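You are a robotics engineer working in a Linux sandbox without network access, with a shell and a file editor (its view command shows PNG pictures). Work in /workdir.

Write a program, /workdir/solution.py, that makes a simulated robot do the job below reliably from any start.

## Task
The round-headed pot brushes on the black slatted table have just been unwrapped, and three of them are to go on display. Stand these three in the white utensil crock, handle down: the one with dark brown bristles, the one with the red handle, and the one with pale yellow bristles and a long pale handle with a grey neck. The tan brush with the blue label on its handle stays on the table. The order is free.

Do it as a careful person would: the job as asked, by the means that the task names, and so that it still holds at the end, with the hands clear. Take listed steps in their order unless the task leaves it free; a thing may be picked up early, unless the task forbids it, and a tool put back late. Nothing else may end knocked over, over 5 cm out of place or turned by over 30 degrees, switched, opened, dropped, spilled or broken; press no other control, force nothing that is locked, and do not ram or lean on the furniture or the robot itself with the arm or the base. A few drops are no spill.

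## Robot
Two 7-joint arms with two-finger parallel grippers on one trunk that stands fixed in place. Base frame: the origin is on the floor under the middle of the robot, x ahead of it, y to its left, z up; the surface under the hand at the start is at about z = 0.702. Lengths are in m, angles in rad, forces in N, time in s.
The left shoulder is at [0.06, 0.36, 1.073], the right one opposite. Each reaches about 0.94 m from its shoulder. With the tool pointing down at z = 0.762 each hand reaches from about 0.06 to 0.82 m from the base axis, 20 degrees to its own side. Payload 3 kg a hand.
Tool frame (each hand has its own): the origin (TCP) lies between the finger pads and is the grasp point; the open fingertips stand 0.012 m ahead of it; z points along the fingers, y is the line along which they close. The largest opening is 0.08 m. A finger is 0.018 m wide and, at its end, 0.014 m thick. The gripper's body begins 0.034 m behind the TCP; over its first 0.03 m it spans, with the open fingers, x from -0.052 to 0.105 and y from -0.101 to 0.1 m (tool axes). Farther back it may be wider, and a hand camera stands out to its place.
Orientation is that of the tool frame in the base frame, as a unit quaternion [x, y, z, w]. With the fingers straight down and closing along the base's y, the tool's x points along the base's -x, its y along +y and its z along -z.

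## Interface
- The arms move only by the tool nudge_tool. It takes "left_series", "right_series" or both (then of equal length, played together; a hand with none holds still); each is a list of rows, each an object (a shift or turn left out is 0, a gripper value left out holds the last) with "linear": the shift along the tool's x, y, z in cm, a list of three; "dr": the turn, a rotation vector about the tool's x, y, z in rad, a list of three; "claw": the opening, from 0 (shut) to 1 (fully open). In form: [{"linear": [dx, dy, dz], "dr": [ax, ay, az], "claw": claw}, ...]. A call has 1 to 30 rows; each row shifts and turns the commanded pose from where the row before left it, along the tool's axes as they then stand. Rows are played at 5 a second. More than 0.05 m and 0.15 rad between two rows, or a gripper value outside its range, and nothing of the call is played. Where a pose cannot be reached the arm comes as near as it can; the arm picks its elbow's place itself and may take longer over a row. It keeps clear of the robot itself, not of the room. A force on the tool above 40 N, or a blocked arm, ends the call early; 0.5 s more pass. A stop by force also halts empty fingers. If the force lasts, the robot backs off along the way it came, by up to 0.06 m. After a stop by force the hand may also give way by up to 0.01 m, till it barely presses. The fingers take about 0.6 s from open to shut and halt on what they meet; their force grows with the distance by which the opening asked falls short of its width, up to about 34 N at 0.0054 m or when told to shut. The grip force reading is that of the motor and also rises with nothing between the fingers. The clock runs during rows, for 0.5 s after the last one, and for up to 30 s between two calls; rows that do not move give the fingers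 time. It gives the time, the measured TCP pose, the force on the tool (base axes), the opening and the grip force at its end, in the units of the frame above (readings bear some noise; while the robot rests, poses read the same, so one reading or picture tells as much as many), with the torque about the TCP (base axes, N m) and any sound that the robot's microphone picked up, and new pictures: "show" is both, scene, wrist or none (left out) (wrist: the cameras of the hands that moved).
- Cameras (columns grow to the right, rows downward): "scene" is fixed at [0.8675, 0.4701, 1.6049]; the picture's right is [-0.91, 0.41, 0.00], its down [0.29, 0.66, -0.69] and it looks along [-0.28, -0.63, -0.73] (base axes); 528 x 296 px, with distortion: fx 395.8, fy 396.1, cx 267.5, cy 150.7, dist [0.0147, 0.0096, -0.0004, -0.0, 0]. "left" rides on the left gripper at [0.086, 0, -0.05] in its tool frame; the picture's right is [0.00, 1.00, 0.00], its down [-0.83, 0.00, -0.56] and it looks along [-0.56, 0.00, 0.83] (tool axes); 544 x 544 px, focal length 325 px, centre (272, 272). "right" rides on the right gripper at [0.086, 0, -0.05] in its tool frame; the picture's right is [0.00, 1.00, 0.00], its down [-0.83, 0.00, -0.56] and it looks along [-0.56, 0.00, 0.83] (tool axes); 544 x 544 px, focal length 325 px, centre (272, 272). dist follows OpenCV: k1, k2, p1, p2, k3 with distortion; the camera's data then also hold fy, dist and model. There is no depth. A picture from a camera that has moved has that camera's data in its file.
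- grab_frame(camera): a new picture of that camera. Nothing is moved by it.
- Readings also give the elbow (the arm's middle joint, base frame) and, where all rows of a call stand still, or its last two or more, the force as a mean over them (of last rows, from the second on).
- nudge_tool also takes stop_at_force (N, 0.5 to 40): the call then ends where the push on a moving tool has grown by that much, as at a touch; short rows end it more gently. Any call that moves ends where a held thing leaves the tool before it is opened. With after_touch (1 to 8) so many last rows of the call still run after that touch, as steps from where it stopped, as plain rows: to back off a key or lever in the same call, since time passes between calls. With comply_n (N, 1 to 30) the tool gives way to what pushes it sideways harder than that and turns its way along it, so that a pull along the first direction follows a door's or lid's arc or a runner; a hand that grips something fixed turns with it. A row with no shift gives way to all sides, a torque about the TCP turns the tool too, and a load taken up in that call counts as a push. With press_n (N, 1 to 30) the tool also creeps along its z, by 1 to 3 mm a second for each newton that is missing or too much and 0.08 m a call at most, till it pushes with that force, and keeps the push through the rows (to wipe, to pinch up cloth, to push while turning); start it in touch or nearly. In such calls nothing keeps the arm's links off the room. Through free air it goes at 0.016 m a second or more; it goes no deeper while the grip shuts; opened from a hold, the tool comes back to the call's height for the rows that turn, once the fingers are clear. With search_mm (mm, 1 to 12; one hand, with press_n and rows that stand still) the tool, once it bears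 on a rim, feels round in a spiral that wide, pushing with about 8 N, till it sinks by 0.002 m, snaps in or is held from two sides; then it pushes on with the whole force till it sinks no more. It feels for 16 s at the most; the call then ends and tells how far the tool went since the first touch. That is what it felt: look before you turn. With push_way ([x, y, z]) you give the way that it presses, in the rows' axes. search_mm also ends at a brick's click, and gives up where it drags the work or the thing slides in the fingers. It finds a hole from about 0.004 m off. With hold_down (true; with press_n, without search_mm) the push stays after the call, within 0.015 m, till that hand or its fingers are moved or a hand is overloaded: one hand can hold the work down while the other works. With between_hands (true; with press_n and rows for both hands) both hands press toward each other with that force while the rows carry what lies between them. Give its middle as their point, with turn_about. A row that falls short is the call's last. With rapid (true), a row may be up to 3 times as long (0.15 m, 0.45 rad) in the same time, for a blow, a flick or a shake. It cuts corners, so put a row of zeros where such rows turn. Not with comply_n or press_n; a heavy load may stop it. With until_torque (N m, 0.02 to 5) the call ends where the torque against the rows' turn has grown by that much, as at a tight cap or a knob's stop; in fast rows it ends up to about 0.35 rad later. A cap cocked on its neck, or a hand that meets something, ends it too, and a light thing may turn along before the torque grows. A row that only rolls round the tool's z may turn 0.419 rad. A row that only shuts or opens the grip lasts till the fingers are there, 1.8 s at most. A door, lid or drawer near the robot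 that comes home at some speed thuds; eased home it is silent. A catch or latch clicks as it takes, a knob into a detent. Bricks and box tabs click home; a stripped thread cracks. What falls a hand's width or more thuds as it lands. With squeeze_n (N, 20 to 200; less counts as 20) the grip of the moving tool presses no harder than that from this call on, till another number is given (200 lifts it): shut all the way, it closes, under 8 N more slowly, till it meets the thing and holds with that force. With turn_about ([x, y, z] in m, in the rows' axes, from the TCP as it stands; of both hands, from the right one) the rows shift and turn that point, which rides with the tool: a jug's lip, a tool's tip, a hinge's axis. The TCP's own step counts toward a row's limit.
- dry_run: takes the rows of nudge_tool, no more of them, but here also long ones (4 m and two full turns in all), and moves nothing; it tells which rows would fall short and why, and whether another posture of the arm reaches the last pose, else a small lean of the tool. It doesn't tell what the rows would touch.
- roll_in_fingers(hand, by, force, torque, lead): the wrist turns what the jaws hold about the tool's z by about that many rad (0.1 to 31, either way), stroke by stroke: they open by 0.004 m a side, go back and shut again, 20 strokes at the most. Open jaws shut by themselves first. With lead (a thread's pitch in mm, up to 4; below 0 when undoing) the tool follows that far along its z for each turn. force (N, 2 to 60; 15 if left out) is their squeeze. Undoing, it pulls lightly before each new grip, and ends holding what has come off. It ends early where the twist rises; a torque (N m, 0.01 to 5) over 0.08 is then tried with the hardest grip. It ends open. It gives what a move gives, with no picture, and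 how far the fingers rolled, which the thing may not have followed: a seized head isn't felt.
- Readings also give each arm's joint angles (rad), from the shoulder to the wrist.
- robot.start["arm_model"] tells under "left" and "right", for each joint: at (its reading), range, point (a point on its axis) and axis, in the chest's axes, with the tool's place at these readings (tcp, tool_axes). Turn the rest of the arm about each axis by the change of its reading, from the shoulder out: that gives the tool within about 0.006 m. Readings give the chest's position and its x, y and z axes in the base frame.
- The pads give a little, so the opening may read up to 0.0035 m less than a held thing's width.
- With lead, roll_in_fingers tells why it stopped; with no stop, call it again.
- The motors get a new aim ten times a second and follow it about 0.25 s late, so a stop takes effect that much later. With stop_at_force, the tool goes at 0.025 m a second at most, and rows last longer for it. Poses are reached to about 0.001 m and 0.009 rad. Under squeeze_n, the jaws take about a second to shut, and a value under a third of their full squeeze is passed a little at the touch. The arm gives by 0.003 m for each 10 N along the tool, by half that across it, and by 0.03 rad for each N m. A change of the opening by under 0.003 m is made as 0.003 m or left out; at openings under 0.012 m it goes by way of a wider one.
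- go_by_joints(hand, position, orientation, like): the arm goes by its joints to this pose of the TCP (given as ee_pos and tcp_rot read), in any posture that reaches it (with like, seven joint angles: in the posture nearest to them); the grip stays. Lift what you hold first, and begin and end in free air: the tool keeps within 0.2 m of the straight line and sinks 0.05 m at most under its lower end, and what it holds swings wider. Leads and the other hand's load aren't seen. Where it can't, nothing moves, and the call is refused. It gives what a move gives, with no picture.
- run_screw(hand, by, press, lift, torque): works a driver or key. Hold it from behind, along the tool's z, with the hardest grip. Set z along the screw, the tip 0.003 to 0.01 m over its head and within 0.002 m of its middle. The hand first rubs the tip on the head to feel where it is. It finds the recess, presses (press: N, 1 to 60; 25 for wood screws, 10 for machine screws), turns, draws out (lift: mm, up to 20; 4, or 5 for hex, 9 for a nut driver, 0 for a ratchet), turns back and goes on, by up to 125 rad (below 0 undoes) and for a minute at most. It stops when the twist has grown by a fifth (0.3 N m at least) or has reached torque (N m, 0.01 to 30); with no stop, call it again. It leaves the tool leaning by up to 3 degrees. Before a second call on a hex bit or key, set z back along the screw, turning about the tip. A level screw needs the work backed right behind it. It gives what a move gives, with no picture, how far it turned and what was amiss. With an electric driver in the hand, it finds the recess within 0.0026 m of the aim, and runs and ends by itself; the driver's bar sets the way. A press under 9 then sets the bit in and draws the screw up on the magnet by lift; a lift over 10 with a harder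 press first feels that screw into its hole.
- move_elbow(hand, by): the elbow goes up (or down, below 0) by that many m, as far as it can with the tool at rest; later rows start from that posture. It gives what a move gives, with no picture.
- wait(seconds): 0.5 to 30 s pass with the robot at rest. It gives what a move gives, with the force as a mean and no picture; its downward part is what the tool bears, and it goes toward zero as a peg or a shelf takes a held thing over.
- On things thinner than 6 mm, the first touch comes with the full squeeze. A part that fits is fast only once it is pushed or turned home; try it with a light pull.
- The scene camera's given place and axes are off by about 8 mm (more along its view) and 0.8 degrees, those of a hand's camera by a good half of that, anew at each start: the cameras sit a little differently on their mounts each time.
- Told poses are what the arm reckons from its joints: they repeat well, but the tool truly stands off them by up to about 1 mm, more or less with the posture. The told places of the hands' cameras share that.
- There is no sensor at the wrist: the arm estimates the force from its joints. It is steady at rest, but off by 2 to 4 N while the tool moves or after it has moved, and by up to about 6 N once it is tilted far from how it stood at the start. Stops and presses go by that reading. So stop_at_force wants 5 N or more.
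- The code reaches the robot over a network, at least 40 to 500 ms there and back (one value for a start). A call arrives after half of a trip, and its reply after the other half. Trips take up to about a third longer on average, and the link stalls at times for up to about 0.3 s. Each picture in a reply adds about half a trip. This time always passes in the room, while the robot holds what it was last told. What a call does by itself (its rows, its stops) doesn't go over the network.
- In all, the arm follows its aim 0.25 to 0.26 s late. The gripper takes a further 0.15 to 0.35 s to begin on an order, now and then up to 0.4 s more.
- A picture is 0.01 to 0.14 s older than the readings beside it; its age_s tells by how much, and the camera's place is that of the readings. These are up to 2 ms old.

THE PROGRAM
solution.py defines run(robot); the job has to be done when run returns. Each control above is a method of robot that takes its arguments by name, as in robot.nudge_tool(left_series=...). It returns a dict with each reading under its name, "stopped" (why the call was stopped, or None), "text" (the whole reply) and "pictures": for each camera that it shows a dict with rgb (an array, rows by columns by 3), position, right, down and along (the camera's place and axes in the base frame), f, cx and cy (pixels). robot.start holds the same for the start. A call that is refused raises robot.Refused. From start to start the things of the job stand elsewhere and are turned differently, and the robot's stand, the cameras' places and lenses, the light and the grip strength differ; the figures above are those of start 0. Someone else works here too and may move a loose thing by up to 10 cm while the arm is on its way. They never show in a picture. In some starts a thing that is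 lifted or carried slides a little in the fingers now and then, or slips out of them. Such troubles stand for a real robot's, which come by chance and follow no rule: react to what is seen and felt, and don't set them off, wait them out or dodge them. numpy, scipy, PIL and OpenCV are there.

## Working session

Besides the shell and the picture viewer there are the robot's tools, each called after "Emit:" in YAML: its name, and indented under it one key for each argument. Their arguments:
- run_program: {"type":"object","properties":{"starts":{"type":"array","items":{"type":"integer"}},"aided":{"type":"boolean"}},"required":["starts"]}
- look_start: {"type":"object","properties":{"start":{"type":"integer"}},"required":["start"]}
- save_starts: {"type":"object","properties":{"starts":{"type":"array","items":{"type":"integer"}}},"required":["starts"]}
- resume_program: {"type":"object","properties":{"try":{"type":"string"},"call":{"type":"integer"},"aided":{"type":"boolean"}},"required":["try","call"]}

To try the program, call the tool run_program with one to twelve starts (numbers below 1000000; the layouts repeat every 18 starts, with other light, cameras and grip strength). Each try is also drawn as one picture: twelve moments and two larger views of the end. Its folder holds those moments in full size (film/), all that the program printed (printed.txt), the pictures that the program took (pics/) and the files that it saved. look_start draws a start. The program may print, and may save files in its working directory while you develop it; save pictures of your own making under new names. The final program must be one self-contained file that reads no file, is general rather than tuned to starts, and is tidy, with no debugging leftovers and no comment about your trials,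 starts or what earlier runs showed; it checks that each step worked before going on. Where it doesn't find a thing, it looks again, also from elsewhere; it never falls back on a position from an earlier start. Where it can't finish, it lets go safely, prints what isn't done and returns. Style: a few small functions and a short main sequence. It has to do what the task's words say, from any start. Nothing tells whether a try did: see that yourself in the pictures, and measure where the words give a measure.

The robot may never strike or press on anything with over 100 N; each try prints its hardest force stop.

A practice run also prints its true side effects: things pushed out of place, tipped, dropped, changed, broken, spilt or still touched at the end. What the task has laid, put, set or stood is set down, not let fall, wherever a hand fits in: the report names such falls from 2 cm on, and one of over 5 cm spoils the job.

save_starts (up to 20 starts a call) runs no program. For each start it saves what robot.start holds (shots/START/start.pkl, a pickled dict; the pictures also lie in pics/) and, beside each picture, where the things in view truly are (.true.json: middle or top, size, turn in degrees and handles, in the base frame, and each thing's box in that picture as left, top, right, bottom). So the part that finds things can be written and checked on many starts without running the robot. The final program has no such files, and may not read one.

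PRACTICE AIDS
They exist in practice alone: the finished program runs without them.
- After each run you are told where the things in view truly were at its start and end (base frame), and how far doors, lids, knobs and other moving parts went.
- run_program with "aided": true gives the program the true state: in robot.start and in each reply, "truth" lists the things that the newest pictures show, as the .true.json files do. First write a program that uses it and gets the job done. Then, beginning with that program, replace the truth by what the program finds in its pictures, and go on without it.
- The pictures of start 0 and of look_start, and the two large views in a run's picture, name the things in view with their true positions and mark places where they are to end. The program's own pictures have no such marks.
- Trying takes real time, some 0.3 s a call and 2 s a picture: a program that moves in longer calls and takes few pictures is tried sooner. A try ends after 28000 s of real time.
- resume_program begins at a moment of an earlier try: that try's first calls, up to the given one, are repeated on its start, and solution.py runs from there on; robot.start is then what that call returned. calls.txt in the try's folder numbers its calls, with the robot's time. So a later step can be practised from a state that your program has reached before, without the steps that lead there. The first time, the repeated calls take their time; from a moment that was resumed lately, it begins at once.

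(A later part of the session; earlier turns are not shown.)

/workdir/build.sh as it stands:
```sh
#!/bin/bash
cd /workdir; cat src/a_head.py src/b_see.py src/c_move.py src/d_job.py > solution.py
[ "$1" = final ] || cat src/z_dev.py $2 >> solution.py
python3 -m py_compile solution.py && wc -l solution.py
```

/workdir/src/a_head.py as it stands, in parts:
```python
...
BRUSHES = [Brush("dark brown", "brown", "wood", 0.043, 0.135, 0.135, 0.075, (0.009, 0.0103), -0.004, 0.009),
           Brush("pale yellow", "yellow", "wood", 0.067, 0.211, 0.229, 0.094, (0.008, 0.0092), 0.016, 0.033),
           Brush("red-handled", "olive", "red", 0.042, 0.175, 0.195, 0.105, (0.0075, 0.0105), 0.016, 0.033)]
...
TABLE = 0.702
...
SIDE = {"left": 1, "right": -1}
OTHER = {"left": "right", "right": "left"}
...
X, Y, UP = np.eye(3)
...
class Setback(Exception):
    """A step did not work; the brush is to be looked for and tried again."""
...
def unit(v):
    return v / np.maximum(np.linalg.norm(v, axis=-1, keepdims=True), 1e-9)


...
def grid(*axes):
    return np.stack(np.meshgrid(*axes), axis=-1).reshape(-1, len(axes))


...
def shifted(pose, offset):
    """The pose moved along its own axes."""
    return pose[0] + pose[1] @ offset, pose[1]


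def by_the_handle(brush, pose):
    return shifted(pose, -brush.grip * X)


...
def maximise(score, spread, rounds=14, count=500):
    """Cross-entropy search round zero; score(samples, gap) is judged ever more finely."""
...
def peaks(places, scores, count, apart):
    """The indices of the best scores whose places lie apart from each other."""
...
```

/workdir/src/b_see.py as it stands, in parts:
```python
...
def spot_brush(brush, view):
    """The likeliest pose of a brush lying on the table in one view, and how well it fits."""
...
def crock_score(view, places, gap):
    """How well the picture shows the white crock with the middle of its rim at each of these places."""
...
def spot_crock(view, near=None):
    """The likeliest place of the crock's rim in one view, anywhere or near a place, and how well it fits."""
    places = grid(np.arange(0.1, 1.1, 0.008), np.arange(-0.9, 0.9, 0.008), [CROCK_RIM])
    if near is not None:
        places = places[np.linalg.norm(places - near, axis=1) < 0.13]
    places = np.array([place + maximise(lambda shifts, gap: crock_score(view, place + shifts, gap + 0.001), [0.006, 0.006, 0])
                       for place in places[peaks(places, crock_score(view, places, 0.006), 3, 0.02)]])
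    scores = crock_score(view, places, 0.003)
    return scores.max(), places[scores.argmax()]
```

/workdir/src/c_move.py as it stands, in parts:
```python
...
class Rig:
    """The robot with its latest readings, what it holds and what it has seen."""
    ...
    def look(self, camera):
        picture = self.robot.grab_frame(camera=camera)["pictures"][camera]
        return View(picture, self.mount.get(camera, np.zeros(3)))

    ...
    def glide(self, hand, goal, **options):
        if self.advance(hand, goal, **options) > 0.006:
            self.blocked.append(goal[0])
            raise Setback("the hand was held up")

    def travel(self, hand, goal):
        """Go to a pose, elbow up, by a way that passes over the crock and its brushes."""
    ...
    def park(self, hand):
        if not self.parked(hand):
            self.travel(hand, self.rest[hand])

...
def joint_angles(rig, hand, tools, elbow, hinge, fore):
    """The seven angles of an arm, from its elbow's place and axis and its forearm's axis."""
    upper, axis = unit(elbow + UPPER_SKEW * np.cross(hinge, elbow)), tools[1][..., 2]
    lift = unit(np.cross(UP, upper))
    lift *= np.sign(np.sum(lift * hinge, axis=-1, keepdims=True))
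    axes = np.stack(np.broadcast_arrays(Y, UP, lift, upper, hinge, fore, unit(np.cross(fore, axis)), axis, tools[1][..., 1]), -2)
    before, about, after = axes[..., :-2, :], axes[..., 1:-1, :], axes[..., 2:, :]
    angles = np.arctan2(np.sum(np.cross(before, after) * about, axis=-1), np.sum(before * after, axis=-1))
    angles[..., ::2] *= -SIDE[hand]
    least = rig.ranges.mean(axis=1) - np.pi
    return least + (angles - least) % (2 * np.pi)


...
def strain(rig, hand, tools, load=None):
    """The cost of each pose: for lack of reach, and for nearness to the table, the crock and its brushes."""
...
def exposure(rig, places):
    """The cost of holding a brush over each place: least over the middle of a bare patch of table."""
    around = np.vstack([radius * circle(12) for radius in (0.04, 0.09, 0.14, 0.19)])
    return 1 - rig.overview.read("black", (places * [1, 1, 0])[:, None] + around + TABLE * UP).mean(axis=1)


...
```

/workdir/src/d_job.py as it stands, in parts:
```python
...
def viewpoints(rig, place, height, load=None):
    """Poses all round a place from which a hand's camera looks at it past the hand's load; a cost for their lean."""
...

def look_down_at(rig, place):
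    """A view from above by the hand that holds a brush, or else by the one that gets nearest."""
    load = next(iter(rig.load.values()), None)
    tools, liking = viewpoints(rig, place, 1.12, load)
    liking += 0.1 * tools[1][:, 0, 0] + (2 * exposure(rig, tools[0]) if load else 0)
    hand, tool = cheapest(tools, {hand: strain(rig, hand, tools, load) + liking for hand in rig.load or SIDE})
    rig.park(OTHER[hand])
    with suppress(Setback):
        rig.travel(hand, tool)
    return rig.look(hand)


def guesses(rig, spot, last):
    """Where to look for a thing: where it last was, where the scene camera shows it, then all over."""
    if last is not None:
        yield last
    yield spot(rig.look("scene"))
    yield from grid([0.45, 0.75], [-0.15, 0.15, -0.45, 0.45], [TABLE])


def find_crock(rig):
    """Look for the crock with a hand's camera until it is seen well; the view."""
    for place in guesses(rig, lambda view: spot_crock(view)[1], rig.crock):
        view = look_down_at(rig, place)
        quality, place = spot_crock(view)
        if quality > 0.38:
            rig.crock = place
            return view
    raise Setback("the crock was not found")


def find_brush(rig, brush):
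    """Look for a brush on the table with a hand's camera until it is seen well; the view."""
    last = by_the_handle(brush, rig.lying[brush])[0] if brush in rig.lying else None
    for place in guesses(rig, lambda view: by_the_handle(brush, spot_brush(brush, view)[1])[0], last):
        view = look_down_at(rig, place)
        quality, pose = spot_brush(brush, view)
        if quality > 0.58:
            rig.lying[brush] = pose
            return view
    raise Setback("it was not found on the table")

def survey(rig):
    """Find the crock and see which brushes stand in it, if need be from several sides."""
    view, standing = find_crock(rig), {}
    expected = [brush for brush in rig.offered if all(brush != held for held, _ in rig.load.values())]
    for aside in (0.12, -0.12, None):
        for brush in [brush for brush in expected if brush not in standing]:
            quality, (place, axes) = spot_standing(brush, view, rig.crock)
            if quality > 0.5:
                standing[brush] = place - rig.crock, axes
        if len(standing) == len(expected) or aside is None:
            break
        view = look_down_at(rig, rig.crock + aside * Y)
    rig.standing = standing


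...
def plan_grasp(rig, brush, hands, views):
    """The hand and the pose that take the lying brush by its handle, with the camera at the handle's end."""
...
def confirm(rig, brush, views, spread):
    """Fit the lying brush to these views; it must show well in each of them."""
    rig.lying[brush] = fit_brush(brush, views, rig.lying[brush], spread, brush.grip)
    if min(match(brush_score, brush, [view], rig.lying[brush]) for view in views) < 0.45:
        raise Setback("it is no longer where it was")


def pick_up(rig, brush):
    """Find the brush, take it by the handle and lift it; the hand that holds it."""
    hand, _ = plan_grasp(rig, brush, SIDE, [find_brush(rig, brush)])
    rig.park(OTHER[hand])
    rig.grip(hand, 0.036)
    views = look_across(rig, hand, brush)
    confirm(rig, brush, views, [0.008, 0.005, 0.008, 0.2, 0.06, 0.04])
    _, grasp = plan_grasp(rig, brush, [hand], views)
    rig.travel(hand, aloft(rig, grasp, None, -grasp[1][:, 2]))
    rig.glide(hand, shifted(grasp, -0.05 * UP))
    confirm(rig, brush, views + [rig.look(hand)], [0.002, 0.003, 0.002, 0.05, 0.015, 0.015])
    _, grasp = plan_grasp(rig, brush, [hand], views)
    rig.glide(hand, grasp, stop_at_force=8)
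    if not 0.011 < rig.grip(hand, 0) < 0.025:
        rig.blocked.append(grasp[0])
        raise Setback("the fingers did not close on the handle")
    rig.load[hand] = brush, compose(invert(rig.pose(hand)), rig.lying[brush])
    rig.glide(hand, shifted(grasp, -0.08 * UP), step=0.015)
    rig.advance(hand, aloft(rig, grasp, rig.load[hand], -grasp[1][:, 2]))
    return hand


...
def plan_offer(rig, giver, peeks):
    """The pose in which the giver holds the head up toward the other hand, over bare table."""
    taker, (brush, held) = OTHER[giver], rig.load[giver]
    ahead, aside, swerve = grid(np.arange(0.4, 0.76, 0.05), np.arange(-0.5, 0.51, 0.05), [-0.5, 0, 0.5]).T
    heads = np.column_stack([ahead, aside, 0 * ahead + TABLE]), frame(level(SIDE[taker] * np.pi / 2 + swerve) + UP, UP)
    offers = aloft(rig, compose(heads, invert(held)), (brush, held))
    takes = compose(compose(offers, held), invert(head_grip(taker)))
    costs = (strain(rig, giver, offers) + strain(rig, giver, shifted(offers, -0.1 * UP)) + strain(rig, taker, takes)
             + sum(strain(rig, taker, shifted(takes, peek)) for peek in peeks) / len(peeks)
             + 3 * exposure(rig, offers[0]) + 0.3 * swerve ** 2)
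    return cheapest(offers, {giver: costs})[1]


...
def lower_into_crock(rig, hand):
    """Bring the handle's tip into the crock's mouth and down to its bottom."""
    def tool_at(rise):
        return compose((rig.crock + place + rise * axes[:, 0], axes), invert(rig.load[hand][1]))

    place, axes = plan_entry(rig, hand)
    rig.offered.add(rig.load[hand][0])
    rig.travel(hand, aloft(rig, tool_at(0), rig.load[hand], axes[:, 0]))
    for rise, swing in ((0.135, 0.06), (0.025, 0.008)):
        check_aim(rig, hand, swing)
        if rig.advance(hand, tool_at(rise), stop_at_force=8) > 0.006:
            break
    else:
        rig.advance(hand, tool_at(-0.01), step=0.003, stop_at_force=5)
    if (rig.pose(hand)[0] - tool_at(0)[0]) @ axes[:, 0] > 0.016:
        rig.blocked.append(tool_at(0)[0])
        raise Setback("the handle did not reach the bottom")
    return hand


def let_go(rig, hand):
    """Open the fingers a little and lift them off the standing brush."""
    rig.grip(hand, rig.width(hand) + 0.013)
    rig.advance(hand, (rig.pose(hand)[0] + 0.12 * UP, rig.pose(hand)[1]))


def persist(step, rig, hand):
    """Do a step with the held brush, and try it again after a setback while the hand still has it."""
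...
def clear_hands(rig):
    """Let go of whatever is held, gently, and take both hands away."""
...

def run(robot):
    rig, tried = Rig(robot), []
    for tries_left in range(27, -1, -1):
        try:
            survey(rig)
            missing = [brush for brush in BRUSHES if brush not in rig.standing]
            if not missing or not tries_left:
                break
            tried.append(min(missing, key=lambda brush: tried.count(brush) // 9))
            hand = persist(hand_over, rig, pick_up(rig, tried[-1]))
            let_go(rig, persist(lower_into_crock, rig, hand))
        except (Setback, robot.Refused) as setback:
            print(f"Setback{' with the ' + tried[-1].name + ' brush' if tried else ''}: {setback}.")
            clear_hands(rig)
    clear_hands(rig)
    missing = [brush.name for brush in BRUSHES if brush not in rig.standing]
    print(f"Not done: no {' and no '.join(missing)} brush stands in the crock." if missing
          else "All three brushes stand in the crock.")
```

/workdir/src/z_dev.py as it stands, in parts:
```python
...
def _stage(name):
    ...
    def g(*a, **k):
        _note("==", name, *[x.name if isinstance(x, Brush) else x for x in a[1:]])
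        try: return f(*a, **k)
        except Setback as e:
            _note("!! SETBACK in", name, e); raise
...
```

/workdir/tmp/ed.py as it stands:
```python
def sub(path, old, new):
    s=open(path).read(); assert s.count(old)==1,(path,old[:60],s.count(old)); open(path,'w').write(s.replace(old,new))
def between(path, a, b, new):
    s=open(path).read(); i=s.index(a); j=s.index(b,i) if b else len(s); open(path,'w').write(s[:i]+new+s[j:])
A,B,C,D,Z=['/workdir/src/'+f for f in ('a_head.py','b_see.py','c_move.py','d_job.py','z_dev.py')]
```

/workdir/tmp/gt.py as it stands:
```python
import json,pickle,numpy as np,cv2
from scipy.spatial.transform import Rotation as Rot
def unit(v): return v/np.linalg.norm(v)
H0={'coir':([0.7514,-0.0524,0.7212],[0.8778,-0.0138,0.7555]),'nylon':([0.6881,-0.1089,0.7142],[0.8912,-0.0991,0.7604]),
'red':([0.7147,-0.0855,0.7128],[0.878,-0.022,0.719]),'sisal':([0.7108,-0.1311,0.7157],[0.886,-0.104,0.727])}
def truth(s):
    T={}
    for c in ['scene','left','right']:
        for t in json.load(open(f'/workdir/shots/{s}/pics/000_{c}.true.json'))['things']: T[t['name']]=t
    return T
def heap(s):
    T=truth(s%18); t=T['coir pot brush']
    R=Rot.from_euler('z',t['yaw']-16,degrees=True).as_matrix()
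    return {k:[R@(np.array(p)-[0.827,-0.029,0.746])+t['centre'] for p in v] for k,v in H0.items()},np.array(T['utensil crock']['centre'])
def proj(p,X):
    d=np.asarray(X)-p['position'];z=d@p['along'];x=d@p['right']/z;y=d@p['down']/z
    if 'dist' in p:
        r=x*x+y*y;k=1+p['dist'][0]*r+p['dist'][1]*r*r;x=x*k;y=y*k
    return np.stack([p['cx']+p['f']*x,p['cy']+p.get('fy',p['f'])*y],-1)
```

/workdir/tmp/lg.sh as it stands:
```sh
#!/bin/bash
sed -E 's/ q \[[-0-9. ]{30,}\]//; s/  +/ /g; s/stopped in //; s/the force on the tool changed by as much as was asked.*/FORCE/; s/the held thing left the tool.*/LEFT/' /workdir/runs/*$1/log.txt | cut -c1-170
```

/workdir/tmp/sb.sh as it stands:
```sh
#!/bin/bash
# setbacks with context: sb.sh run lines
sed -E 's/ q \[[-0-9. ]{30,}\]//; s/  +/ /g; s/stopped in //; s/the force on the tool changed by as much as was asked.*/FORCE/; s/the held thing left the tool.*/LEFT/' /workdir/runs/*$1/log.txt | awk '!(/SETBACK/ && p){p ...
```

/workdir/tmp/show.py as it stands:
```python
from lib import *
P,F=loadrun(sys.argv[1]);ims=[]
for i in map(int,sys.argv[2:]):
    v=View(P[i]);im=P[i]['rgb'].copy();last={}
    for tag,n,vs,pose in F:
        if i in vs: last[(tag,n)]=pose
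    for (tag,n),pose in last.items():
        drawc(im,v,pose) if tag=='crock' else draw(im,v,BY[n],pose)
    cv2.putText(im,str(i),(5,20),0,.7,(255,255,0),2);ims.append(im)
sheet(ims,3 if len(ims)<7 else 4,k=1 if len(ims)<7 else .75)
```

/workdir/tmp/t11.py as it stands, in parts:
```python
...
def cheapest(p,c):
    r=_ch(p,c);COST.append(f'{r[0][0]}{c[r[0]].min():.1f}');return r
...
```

View /workdir/runs/015_start540/film.png

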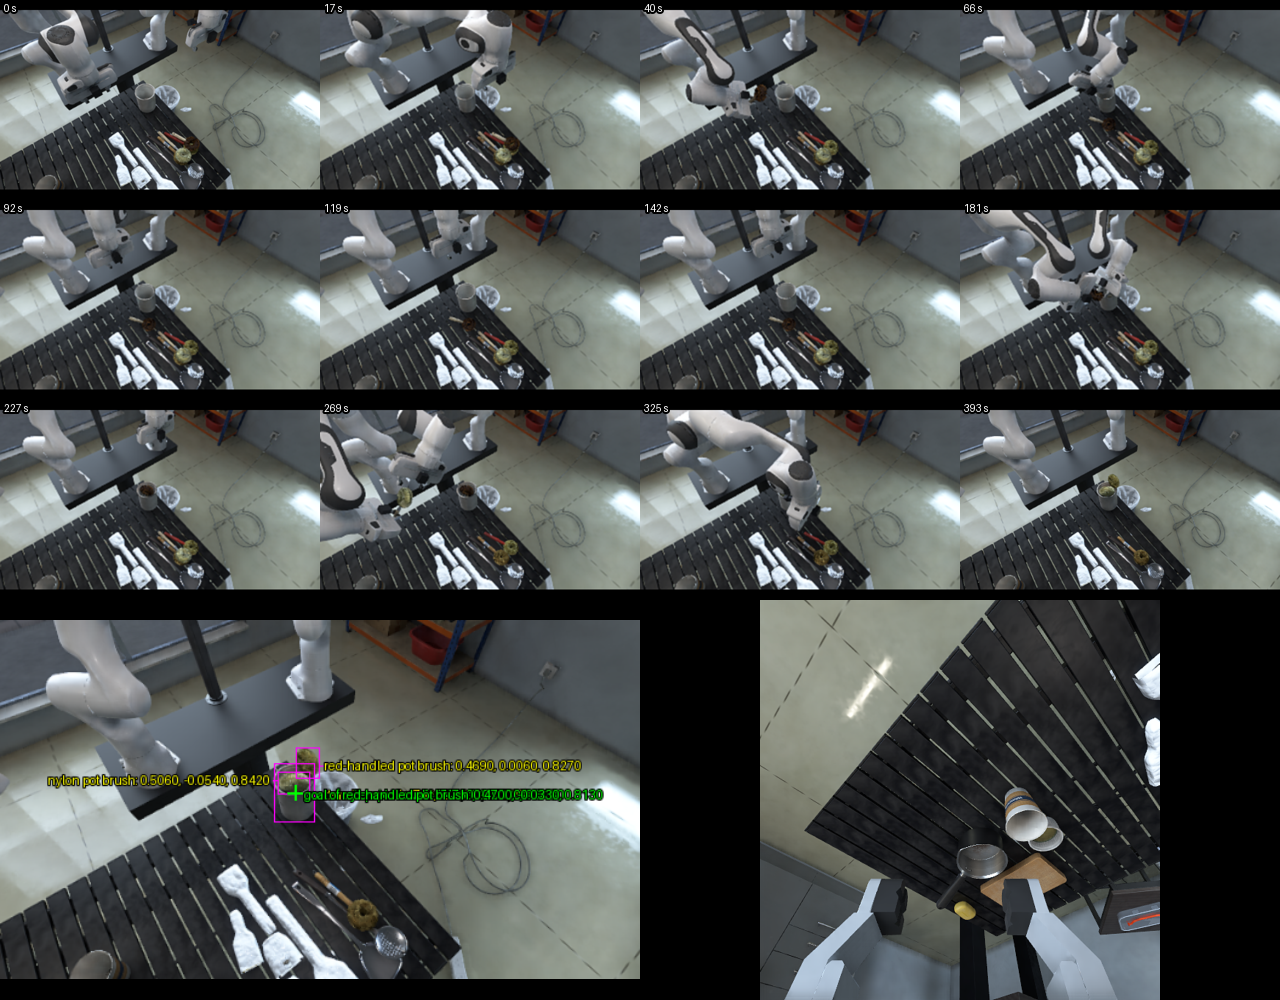

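```bash
cd /workdir && tmp/lg.sh 015_start550 | grep -B18 -A2 "DROP" | grep -v pic; echo ------; tmp/lg.sh 015_start547 | grep -B16 -A45 "DROP" | grep -v " pic"; echo -----;  tmp/sb.sh 015_start541 3 | tail -22
```

```text
69 nudge r t126 [ 0.73 -0.003 0.819] w 0.0154 F [-0.5, -0.3, -1.8] 
70 nudge r t127 [ 0.693 -0.006 0.968] w 0.0154 F [-0.6, -1.1, -2.8] 
== hand_over right
 plan right [ 0.501 -0.018 1.029] z [-0.087 0.704 -0.705] x [-0.005 -0.708 -0.706] {'right': 0.36}
71 go_by r t131 [ 0.501 -0.019 1.029] w 0.0154 F [-0.6, -2.6, 0.6] dlike 0.11 
72 nudge l t133 [0.33 0.63 1.153] w 0.0795 F [-0.4, 0.4, 0.3] 
73 go_by l t136 [0.391 0.141 1.187] w 0.0795 F [0.3, 2.2, -1.8] dlike 0.01 
75 nudge l t137 [0.531 0.135 1.178] w 0.0795 F [-1.0, 0.3, -0.7] 
 fit pale yellow q [ 0.72 -0.09 0.74 0.31] [0.502 0.049 1.092] [0.003 0.706 0.708] [-0.038 -0.707 0.706] ERR [-2 0 -1]
77 nudge l t139 [0.502 0.099 1.141] w 0.0795 F [0.1, 2.2, -0.6] 
78 nudge l t141 [0.501 0.063 1.106] w 0.0795 F [-0.1, 2.1, -0.5] 
79 nudge l t143 [0.501 0.063 1.106] w 0.0325 F [0.2, 2.3, 0.0] 
80 nudge r t145 [ 0.501 -0.018 1.029] w 0.0452 F [-0.6, -2.1, -0.7] 
81 nudge r t146 [ 0.509 -0.088 1.099] w 0.0452 F [-1.4, -1.7, 0.9] 
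82 go_by r t149 [ 0.33 -0.631 1.153] w 0.0452 F [-1.3, -0.5, -0.7] dlike 0.03 
== lower_into_crock left
** DROP 2
83 nudge l t151 [0.501 0.063 1.106] w 0.0557 F [-0.8, 1.6, -0.3] 
84 nudge l t153 [0.501 0.063 1.106] w 0.0 F [-0.6, 1.6, -0.4] 
------
== hand_over left
 plan left [ 0.551 -0.35 0.952] z [ 0.183 -0.696 -0.694] x [ 0.004 0.707 -0.708] {'left': 1.45}
20 go_by l t39 [ 0.552 -0.35 0.951] w 0.018 F [3.1, 1.6, -4.3] dlike 0.09 
21 nudge r t40 [ 0.33 -0.63 1.153] w 0.08 F [0.3, -0.8, 1.0] 
22 go_by r t42 [ 0.44 -0.492 1.093] w 0.08 F [1.6, -1.8, -0.3] dlike 0.04 
24 nudge r t46 [ 0.58 -0.486 1.085] w 0.08 F [1.9, 0.4, -1.1] 
 fit dark brown q [ 0.96 -0.08 0.66 0.44] [ 0.55 -0.404 0.998] [ 0.002 -0.75 0.661] [-0.171 0.651 0.739] ERR [-1 -1 0]
26 nudge r t48 [ 0.551 -0.457 1.043] w 0.08 F [1.4, -0.3, 0.6] 
27 nudge r t51 [ 0.55 -0.419 1.012] w 0.08 F [0.9, 0.2, -0.2] 
28 nudge r t54 [ 0.55 -0.419 1.012] w 0.0326 F [0.8, 0.0, -0.4] 
29 nudge l t56 [ 0.551 -0.35 0.952] w 0.0452 F [2.4, -0.2, -5.3] 
30 nudge l t58 [ 0.532 -0.28 1.02 ] w 0.0452 F [1.1, 1.8, -2.6] 
31 go_by l t62 [0.329 0.63 1.153] w 0.0452 F [2.6, -0.4, -0.5] dlike 0.01 
== lower_into_crock right
** DROP 2
32 nudge r t64 [ 0.55 -0.419 1.011] w 0.0556 F [1.2, 0.5, -0.9] 
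33 nudge r t67 [ 0.55 -0.419 1.011] w 0.0 F [1.3, 0.5, -0.8] 
!! SETBACK in lower_into_crock it slipped out of the fingers
== clear_hands
34 nudge r t69 [ 0.55 -0.419 1.011] w 0.0452 F [1.3, 0.5, -0.8] 
35 nudge r t70 [ 0.55 -0.494 1.077] w 0.0452 F [1.1, -1.2, -0.5] 
36 go_by r t73 [ 0.329 -0.63 1.153] w 0.0452 F [0.3, 0.0, 0.6] dlike 0.01 
== survey
 plan left [ 0.318 -0.294 1.12 ] z [ 0. 0. -1.] x [-1. 0. 0.] {'left': -0.1, 'right': -0.01}
37 go_by l t77 [ 0.317 -0.295 1.119] w 0.0452 F [1.4, 0.0, -2.5] dlike 0.04 
 crock q 0.48 [ 0.361 -0.294 0.862] ERR [-6. -2.]
 plan left [0.654 0.063 1.12 ] z [ 0. 0. -1.] x [-1. 0. 0.] {'left': -0.1, 'right': -0.09}
39 go_by l t82 [0.654 0.061 1.12 ] w 0.0452 F [2.1, 1.4, -2.3] dlike 0.01 
 spot dark brown q 0.48 [ 0.646 -0.003 0.752] [-0.956 0.032 0.292] [0.294 0.048 0.955] ERR [-101 -491 80]
 spot dark brown q 0.69 [ 0.583 -0.549 0.709] [ 0.216 -0.976 -0.028] [-0.13 -0.057 0.99 ] ERR [10 6 -8]
 plan right [ 0.46 -0.476 1.12 ] z [ 0. 0. -1.] x [-1. 0. 0.] {'left': 0.11, 'right': -0.1}
42 go_by l t88 [0.33 0.63 1.153] w 0.0452 F [1.8, -0.6, -1.3] dlike 0.01 
43 go_by r t90 [ 0.461 -0.475 1.12 ] w 0.0452 F [1.1, -0.2, -0.6] dlike 0.01 
 spot dark brown q 0.87 [ 0.57 -0.541 0.721] [ 0.172 -0.985 0.01 ] [-0.137 -0.014 0.99 ] ERR [-1 -1 3]
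 plan right [ 0.554 -0.45 0.722] z [ 0.002 -0.01 -1. ] x [-0.172 0.985 -0.01 ] {'left': 47.05, 'right': 1.65}
45 nudge r t93 [ 0.46 -0.476 1.12 ] w 0.0362 F [1.4, 0.1, -1.0] 
 plan right [ 0.557 -0.432 0.96 ] z [ 0. 0. -1.] x [0. 1. 0.] {'right': -0.49}
46 go_by r t97 [ 0.498 -0.442 0.96 ] w 0.0362 F [0.8, 0.8, 1.2] dlike 0.04 
48 go_by r t99 [ 0.616 -0.421 0.96 ] w 0.0362 F [0.6, -1.3, -0.3] dlike 0.01 
 fit dark brown q [0.77 0.74 0.93 0.76] [ 0.573 -0.54 0.72 ] [ 0.184 -0.983 -0.016] [-0.052 -0.026 0.998] ERR [-1 2 2]
 plan right [ 0.555 -0.443 0.723] z [-0.003 0.016 -1. ] x [-0.184 0.983 0.016] {'right': 1.79}
50 go_by r t102 [ 0.556 -0.446 0.915] w 0.0362 F [1.6, -1.3, -1.2] dlike 0.02 
51 nudge r t104 [ 0.554 -0.444 0.773] w 0.0362 F [-0.6, 0.1, 0.9] 
 fit dark brown q [0.67 0.63 0.92 0.73 0.65] [ 0.574 -0.542 0.718] [ 0.192 -0.981 -0.029] [-0.016 -0.032 0.999] ERR [1 2 2]
 plan right [ 0.562 -0.48 0.722] z [-0.006 0.028 -1. ] x [-0.192 0.981 0.029] {'right': 1.53}
53 nudge r t108 [ 0.561 -0.48 0.723] w 0.0362 F [0.8, 0.1, 1.3] 
54 nudge r t110 [ 0.561 -0.48 0.723] w 0.0176 F [0.3, -0.2, 1.5] 
55 nudge r t112 [ 0.562 -0.482 0.802] w 0.0176 F [1.0, -0.8, -0.2] 
56 nudge r t114 [ 0.562 -0.485 0.925] w 0.0176 F [1.0, 0.7, 0.3] 
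== hand_over right
 plan right [ 0.5 -0.446 0.957] z [ 0.024 0.701 -0.713] x [-0.001 -0.713 -0.701] {'right': 1.03}
57 go_by r t120 [ 0.501 -0.446 0.957] w 0.0176 F [1.1, -0.2, 0.6] dlike 0.10 
-----
113 nudge l t244 [ 0.71 -0.004 1.044] w 0.0 F [-0.7, 0.7, -0.1] 
!! SETBACK in hand_over it slipped out of the fingers
--
 fit red-handled q [0.74 0.69 0.85 0.9 0.72] [ 0.852 -0.109 0.743] [0.974 0.189 0.125] [-0.194 0.412 0.89 ] ERR [-3 -2 1]
 plan left [ 0.725 -0.133 0.729] z [ 0.288 -0.119 -0.95 ] x [-0.943 -0.208 -0.26 ] {'left': 2.38}
132 nudge l t288 [ 0.725 -0.133 0.738] w 0.0358 F [-0.3, -1.4, -0.9] STOP row 2 (left hand): FORCE
!! SETBACK in pick_up the hand was held up
--
 fit red-handled q [0.74 0.94 0.89 0.92 0.84] [ 0.854 -0.106 0.741] [0.975 0.205 0.09 ] [-0.15 0.298 0.943] ERR [ 0 -2 2]
 plan left [ 0.746 -0.129 0.733] z [ 0.323 -0.106 -0.941] x [-0.928 -0.232 -0.292] {'left': 3.62}
150 nudge l t330 [ 0.743 -0.128 0.739] w 0.0358 F [-0.7, 0.6, -1.0] STOP row 2 (left hand): FORCE
!! SETBACK in pick_up the hand was held up
--
 fit red-handled q [0.84 0.91 0.9 0.89 0.88] [ 0.854 -0.105 0.741] [0.973 0.215 0.085] [-0.151 0.312 0.938] ERR [-2 -3 3]
 plan left [ 0.71 -0.137 0.731] z [ 0.253 -0.12 -0.96 ] x [-0.947 -0.234 -0.22 ] {'left': 3.97}
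168 nudge l t372 [ 0.709 -0.136 0.736] w 0.0358 F [-0.2, 2.2, 1.0] STOP row 2 (left hand): FORCE
!! SETBACK in pick_up the hand was held up
--
 fit red-handled q [0.65 0.99 0.89 0.89 0.82] [ 0.853 -0.105 0.74 ] [0.972 0.217 0.091] [-0.158 0.316 0.935] ERR [-2 -2 2]
 plan left [ 0.762 -0.125 0.734] z [ 0.341 -0.183 -0.922] x [-0.921 -0.261 -0.289] {'left': 5.36}
186 nudge l t415 [ 0.76 -0.125 0.742] w 0.0358 F [-1.0, -0.1, 0.6] STOP row 2 (left hand): FORCE
!! SETBACK in pick_up the hand was held up
```

View /workdir/runs/015_start547/film.png

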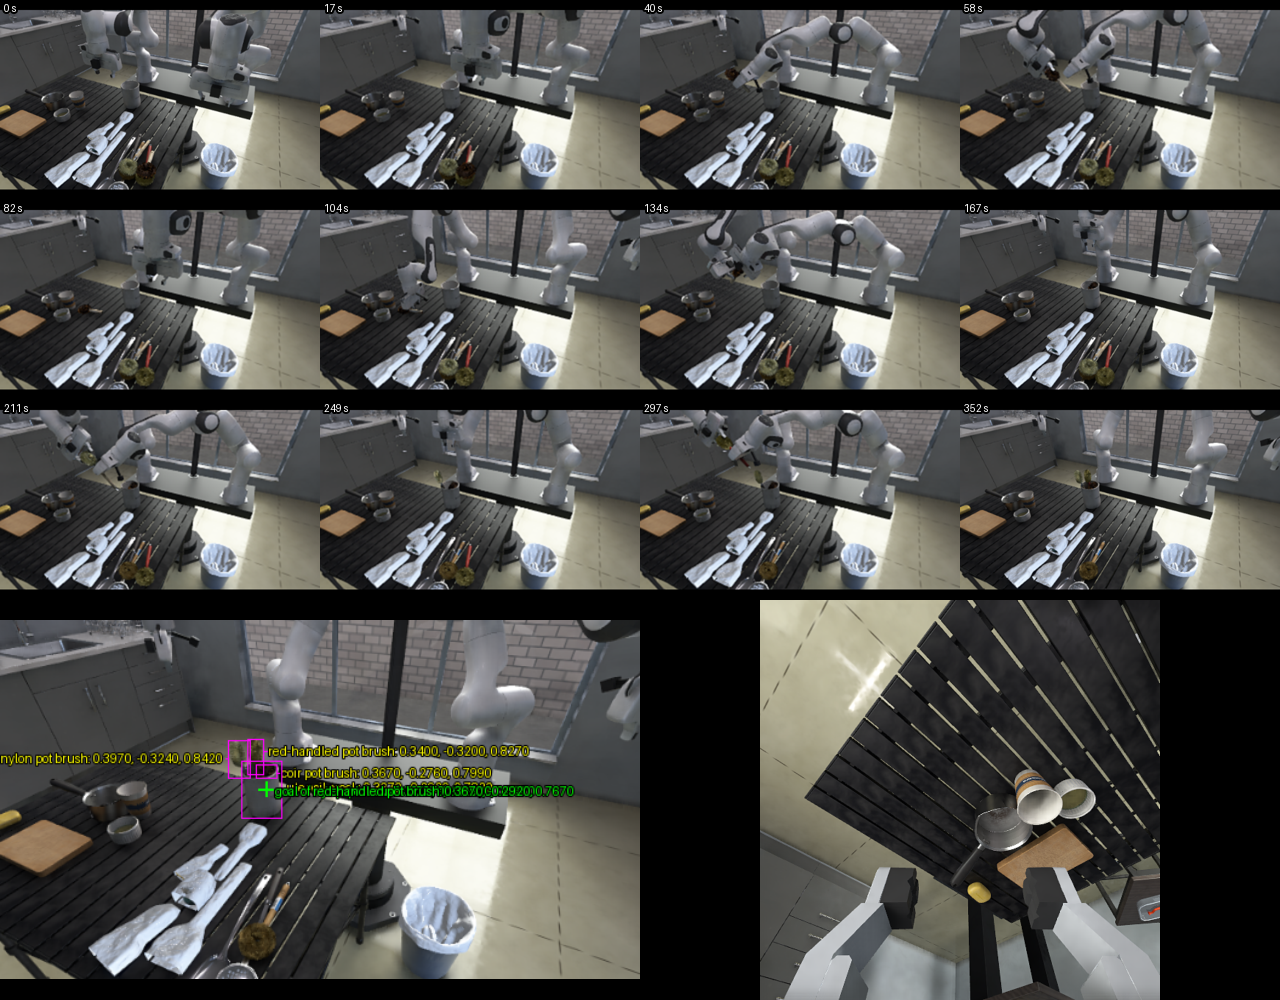

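```bash
cd /workdir && for b in "dark brown" "pale yellow" "red-handled"; do echo $b; cat runs/01[045]*/log.txt | grep -A1 "pic [0-9]* \(left\|right\)" | grep "spot $b" | sed -E 's/.* q ([-0-9.]+) .*ERR \[(.*)\]/\1 \2/' | awk '{e=sqrt($2*$2+$3*$3+$4*$4); print (e<20?"T":"F"), $1}' | sort -k1,1 -k2n | awk '{a[$1]=a[$1]" "$2} END{for(k in a)print k, a[k]}' | awk '{if($1=="T"){for(i=1;i<=14;i++)printf "%s ",$i; print "... n="NF-1} else {printf "F ..."; for(i=NF-8;i<=NF;i++)if(i>1)printf " %s",$i; print " n="NF-1}}'; done; echo crock; cat runs/01[045]*/log.txt | grep -A1 "pic [0-9]* \(left\|right\)" | grep "crock q" | sed -E 's/.* q ([-0-9.]+) .*ERR \[(.*)\]/\1 \2/' | awk '{e=sqrt($2*$2+$3*$3); print (e<8?"T":"F"), $1, e}' | sort -k1,1 -k2n | awk '$1=="F"||n++<12' | tr '\n' ';'
```

```text
dark brown
F ... 0.29 0.42 0.46 0.48 0.51 0.53 n=6
T 0.45 0.56 0.64 0.68 0.69 0.72 0.77 0.81 0.81 0.82 0.82 0.82 0.83 ... n=47
pale yellow
F ... 0.43 0.43 0.44 0.44 0.44 0.45 0.45 0.48 0.7 n=392
T 0.68 0.76 0.78 0.78 0.78 0.79 0.79 0.79 0.8 0.8 0.8 0.8 0.81 ... n=42
red-handled
F ... 0.14 0.55 0.63 n=3
T 0.55 0.67 0.68 0.69 0.71 0.71 0.71 0.72 0.73 0.74 0.74 0.75 0.75 ... n=47
crock
F 0.16 325.166;F 0.19 462.411;F 0.23 739.185;F 0.26 740.25;F 0.73 8;T 0.30 2;T 0.35 3.60555;T 0.40 7.28011;T 0.42 3.60555;T 0.44 5.38516;T 0.45 3.16228;T 0.46 2.23607;T 0.46 2.23607;T 0.46 3.16228;T 0.46 6;T 0.46 6.08276;T 0.46 7.07107;
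```

```bash
cd /workdir && for d in runs/01[045]*; do grep -A1 "pic [0-9]* \(left\|right\)" $d/log.txt | grep -B1 "spot " | paste - - - 2>/dev/null >/dev/null; awk -v d=${d#runs/} '/pic [0-9]+ (left|right)/{p=$3; next} /spot /&&p!=""{q=$0; sub(/.* q /,"",q); split(q,a," "); e=$0; sub(/.*ERR \[/,"",e); sub(/\]/,"",e); split(e,b," "); n=sqrt(b[1]^2+b[2]^2+b[3]^2); if((n<20&&a[1]<0.68)||(n>=20&&a[1]>0.5))print d,p,$2,a[1],n} /crock q/&&p!=""{if($3<0.41&&d!~/550/)print d,p,$0} {p=""}' $d/log.txt; done
```

```text
010_start377 1     crock q 0.23 [ 0.627 -0.846  0.862] ERR [ 195. -713.]
010_start377 4 dark 0.64 4.12311
010_start377 14 pale 0.7 23.0217
014_start17011 41     crock q 0.35 [ 0.377 -0.286  0.862] ERR [-3. -2.]
014_start17011 43     crock q 0.30 [ 0.38  -0.282  0.862] ERR [-0.  2.]
014_start199 31     crock q 0.40 [ 0.378 -0.291  0.862] ERR [-2. -7.]
014_start5003 1     crock q 0.26 [ 0.631 -0.846  0.862] ERR [ 199. -713.]
015_start540 10 dark 0.53 108.457
015_start541 1     crock q 0.19 [ 0.78  -0.052  0.862] ERR [400. 232.]
015_start542 1     crock q 0.16 [0.811 0.113 0.862] ERR [118. 303.]
015_start543 14 dark 0.51 262.101
015_start549 27 red-handled 0.67 7.54983
015_start549 32 red-handled 0.55 23.4307
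015_start549 34 red-handled 0.55 16.4012
015_start549 35 red-handled 0.63 44.0681
015_start553 10 dark 0.45 5.38516
015_start555 11 dark 0.56 15.843
```

```bash
cd /workdir && tmp/lg.sh 014_start17011 | tail -22; python3 tmp/show.py 014_start17011 41 43 44
```

```text
== survey
 plan left [ 0.331 -0.283 1.12 ] z [ 0. 0. -1.] x [-1. 0. 0.] {'left': -0.1, 'right': -0.04}
162 go_by r t330 [ 0.331 -0.63 1.153] w 0.0456 F [1.5, 1.5, -1.8] dlike 0.02 
163 go_by l t333 [ 0.332 -0.284 1.12 ] w 0.0453 F [2.1, 0.7, -0.9] dlike 0.03 
164 pic 41 left
 crock q 0.35 [ 0.377 -0.286 0.862] ERR [-3. -2.]
165 pic 42 scene
 crock q 0.47 [ 0.378 -0.29 0.862] ERR [-2. -6.]
 plan left [ 0.335 -0.29 1.12 ] z [ 0. 0. -1.] x [-1. 0. 0.] {'left': -0.1, 'right': -0.04}
166 go_by l t337 [ 0.335 -0.29 1.12 ] w 0.0453 F [0.1, 2.3, -0.6] dlike 0.03 
167 pic 43 left
 crock q 0.30 [ 0.38 -0.282 0.862] ERR [-0. 2.]
 plan left [ 0.339 -0.15 1.12 ] z [ 0. 0. -1.] x [-1. 0. 0.] {'left': -0.1, 'right': -0.1}
168 go_by l t340 [ 0.34 -0.15 1.12] w 0.0453 F [0.0, -0.5, -2.0] dlike 0.01 
169 pic 44 left
 crock q 0.59 [ 0.379 -0.282 0.862] ERR [-1. 2.]
 standing red-handled q 0.91 [ 0.341 -0.244 0.901] [-0.15 0.15 0.977] [-0.577 0.79 -0.21 ] ERR [-2 2 0]
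 standing pale yellow q 0.66 [ 0.365 -0.341 0.933] [-0.056 -0.19 0.98 ] [0.395 0.897 0.196] ERR [-2 -2 2]
 standing dark brown q 0.61 [ 0.41 -0.281 0.839] [ 0.08 -0.001 0.997] [ 0.996 0.032 -0.079] ERR [-7 1 12]
== clear_hands
170 nudge l t343 [ 0.34 -0.15 1.22] w 0.0453 F [0.3, -1.3, -2.0] 
171 go_by l t346 [0.331 0.629 1.153] w 0.0453 F [0.3, -1.1, 0.3] dlike 0.01 
```

View /workdir/tmp/m.png

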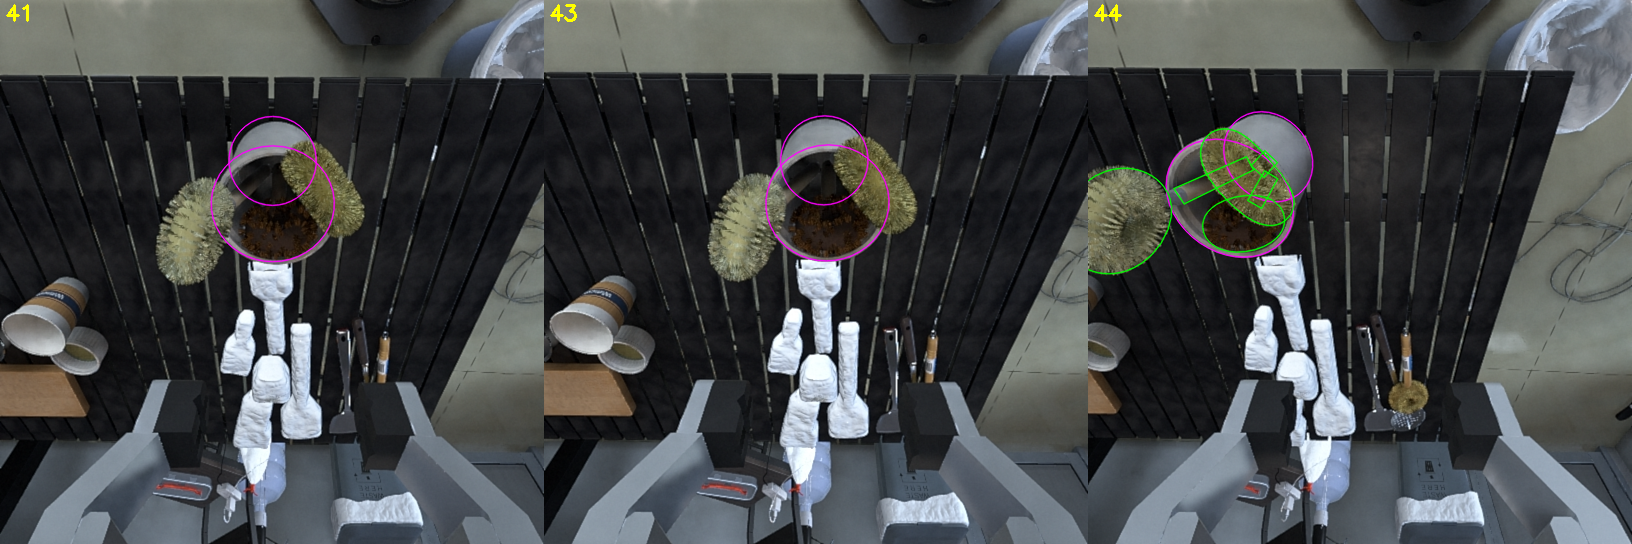

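```bash
cd /workdir/tmp && cat > e24.py <<'EOF'
from ed import *
between(D,"def look_down_at(","def survey(",'''def look_down_at(rig, place):
    """A view from above, or from as near as may be, by the hand that holds a brush or else by the handier one."""
    load = next(iter(rig.load.values()), None)
    tools, liking = viewpoints(rig, place, 1.12, load)
    liking += 0.1 * tools[1][:, 0, 0] + (2 * exposure(rig, tools[0]) if load else 0)
    hand, tool = cheapest(tools, {hand: strain(rig, hand, tools, load) + liking for hand in rig.load or SIDE})
    with suppress(Setback):
        rig.park(OTHER[hand])
        rig.travel(hand, tool)
    return rig.look(hand)


def guesses(rig, locate, last):
    """Where to look for a thing: where it last was, where the scene camera shows it, then all over."""
    if last is not None:
        yield last
    yield locate(rig.look("scene"))
    yield from grid([0.45, 0.75], [-0.15, 0.15, -0.45, 0.45], [TABLE])


def search(rig, spot, places, good):
    """Look at one place after another until the thing is seen well; the best fit, the thing and the view."""
    sightings = []
    for place in places:
        view = look_down_at(rig, place)
        sightings.append((*spot(view), view))
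        if sightings[-1][0] > good:
            break
    return max(sightings, key=lambda sighting: sighting[0])


def find_crock(rig):
    """Find the crock with a hand's camera; the view."""
    quality, place, view = search(rig, spot_crock, guesses(rig, lambda view: spot_crock(view)[1], rig.crock), 0.38)
    if quality < 0.3:
        raise Setback("the crock was not found")
    rig.crock = place
    return view


def find_brush(rig, brush):
    """Find a brush on the table with a hand's camera; the view, or None if it is nowhere to be seen."""
    last = by_the_handle(brush, rig.lying[brush])[0] if brush in rig.lying else None
    places = guesses(rig, lambda view: by_the_handle(brush, spot_brush(brush, view)[1])[0], last)
    quality, pose, view = search(rig, lambda view: spot_brush(brush, view), places, 0.65)
    if quality < 0.56:
        print(f"The {brush.name} brush was not found on the table.")
        return None
    rig.lying[brush] = pose
    return view


''')
sub(D,'''def pick_up(rig, brush):
    """Find the brush, take it by the handle and lift it; the hand that holds it."""
    hand, _ = plan_grasp(rig, brush, SIDE, [find_brush(rig, brush)])
''','''def pick_up(rig, brush, view):
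    """Take the brush that this view shows by its handle and lift it; the hand that holds it."""
    hand, _ = plan_grasp(rig, brush, SIDE, [view])
''')
sub(D,"    rig.glide(hand, shifted(grasp, -0.05 * UP))\n","    rig.glide(hand, shifted(grasp, -0.05 * UP), stop_at_force=10)\n")
sub(D,'''for view in views) < 0.45:
''','''for view in views) < 0.45:
        del rig.lying[brush]
''')
sub(D,"3 * exposure(rig, offers[0])","3 * exposure(rig, shifted(takes, -0.03 * UP)[0])")
between(D,"def run(robot):",None,'''def stand(rig, brush):
    """Put a brush in the crock, and begin again after a setback, until it is seen standing there."""
    for _ in range(8):
        view = None if brush in rig.standing else find_brush(rig, brush)
        if view is None:
            return
        try:
            hand = persist(hand_over, rig, pick_up(rig, brush, view))
            persist(lower_into_crock, rig, hand)
            let_go(rig, hand)
        except Setback as setback:
            print(f"Setback with the {brush.name} brush: {setback}.")
            clear_hands(rig)
        survey(rig)


def run(robot):
    rig = Rig(robot)
    try:
        survey(rig)
        for brush in BRUSHES * 2:
            stand(rig, brush)
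    except (Setback, robot.Refused) as reason:
        print(f"Stopped: {reason}.")
    clear_hands(rig)
    missing = [brush.name for brush in BRUSHES if brush not in rig.standing]
    print(f"Not done: no {' and no '.join(missing)} brush stands in the crock." if missing
          else "All three brushes stand in the crock.")
''')
sub(D,'''        raise Setback("the handle did not reach the bottom")
    return hand
''','''        raise Setback("the handle did not reach the bottom")
''')
sub(Z,"x.name if isinstance(x, Brush) else x for x in a[1:]","x.name if isinstance(x, Brush) else x for x in a[1:2]")
EOF
python3 e24.py; cd ..; ./build.sh; cat tmp/t11.py
```

```text
855 solution.py
import sys,pickle;sys.path.insert(0,'/workdir/tmp')
import gt
exec(''.join(open('/workdir/src/'+f).read() for f in ('a_head.py','b_see.py','c_move.py','d_job.py')))
np.set_printoptions(precision=2,suppress=True,linewidth=200)
class R: pass
_ch=cheapest
def cheapest(p,c):
    r=_ch(p,c);COST.append(f'{r[0][0]}{c[r[0]].min():.1f}');return r
Rig.travel=lambda *a:None;Rig.look=lambda *a:None;Rig.park=lambda *a:None
def gap(rig,tool,load):
    b=placed(hand_balls(load),tool);return [int(1000*(cdist(b[:,:3],o[:,:3])-o[:,3]-b[:,3:]).min()) for o in obstacles(rig)]
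for s in map(int,sys.argv[1:]) if sys.argv[1:] else range(18):
    r=R();r.start=pickle.load(open(f'/workdir/shots/{s}/start.pkl','rb'));rig=Rig(r);H,c=gt.heap(s);rig.crock=np.r_[c[:2],.862];o=f'{s:2d}'
    for b,k in zip(BRUSHES,['coir','nylon','red']):
        COST=[];rig.load={}
        rig.lying[b]=H[k][1]-.006*unit(H[k][1]-H[k][0]),frame(H[k][1]-H[k][0],UP)
        h,g=plan_grasp(rig,b,SIDE);rig.load={h:(b,compose(invert(g),rig.lying[b]))};gc=strain(rig,h,(g[0][None],g[1][None]))[0]
        of=plan_offer(rig,h,([0.11, 0, -0.11], [-0.03, 0, -0.1]));t=OTHER[h];rig.load={t:(b,head_grip(t))}
        p,ax=plan_entry(rig,t);way=unit(p*[1,1,0]);T=compose((rig.crock+p,ax),invert(head_grip(t)));U=aloft(rig,T,rig.load[t],ax[:,0])
        pc=posture(rig,t,(np.array([T[0],U[0]]),np.array([T[1]]*2)))[0];G=np.min([gap(rig,(T[0]+x*ax[:,0],T[1]),rig.load[t]) for x in np.arange(0,.2,.01)],0)
        rig.offered.add(b)
        lean={'coir':.17,'nylon':.36,'red':.36}[k];u=unit(UP+lean*way);rig.standing[b]=(-0.151*UP-(0 if k=='coir' else .008)*way+b.tip*u,frame(u,way))
        o+=' | '+' '.join(COST)+f' g{gc:.1f} {pc} {G} {np.degrees(np.arctan2(way[1],way[0])):4.0f} r{np.degrees(np.arccos(abs(ax[:,2]@way))):.0f}'
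    print(o)
```

```bash
cd /workdir && ./build.sh final && awk 'length>120{print FILENAME":"FNR": "length": "$0}' src/[a-d]*.py; grep -c "^def \|^    def " solution.py; python3 -m pyflakes solution.py 2>&1 | head
```

```text
782 solution.py
src/b_see.py:157: 126:     places = np.array([place + maximise(lambda shifts, gap: crock_score(view, place + shifts, gap + 0.001), [0.006, 0.006, 0])
src/c_move.py:137: 129:     axes = np.stack(np.broadcast_arrays(Y, UP, lift, upper, hinge, fore, unit(np.cross(fore, axis)), axis, tools[1][..., 1]), -2)
src/d_job.py:91: 123:     slide, lean, roll = grid(np.arange(-0.012, 0.045, 0.006), np.radians(range(0, 17, 4)), np.radians(range(-20, 21, 5))).T
src/d_job.py:107: 124:     costs += sum(strain(rig, hand, (tools[0] + aside, tools[1])) for aside in asides) + 0.5 * tools[1][:, :, 0] @ axes[:, 0]
79
python3.13: No module named pyflakes
```

```bash
cd /workdir/tmp && cat > e25.py <<'EOF'
from ed import *
between(B,"    places = np.array([place + maximise(","    scores = crock_score(view, places, 0.003)",'''    places = places[peaks(places, crock_score(view, places, 0.006), 3, 0.02)]
    places += [maximise(lambda shifts, gap: crock_score(view, place + shifts, gap + 0.001), [0.006, 0.006, 0])
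               for place in places]
''')
between(C,"    axes = np.stack(np.broadcast_arrays(","    before, about",'''    chain = Y, UP, lift, upper, hinge, fore, unit(np.cross(fore, axis)), axis, tools[1][..., 1]
    axes = np.stack(np.broadcast_arrays(*chain), axis=-2)
''')
sub(D,"np.radians(range(0, 17, 4)), np.radians(range(-20, 21, 5))).T","np.linspace(0, 0.28, 5), np.linspace(-0.35, 0.35, 9)).T")
sub(D,'''    costs += sum(strain(rig, hand, (tools[0] + aside, tools[1])) for aside in asides) + 0.5 * tools[1][:, :, 0] @ axes[:, 0]
''','''    costs += sum(strain(rig, hand, (tools[0] + aside, tools[1])) for aside in asides)
    costs += 0.5 * tools[1][:, :, 0] @ axes[:, 0]
''')
EOF
python3 e25.py; cd ..; ./build.sh dev tmp/inject.py
```

```text
888 solution.py
```

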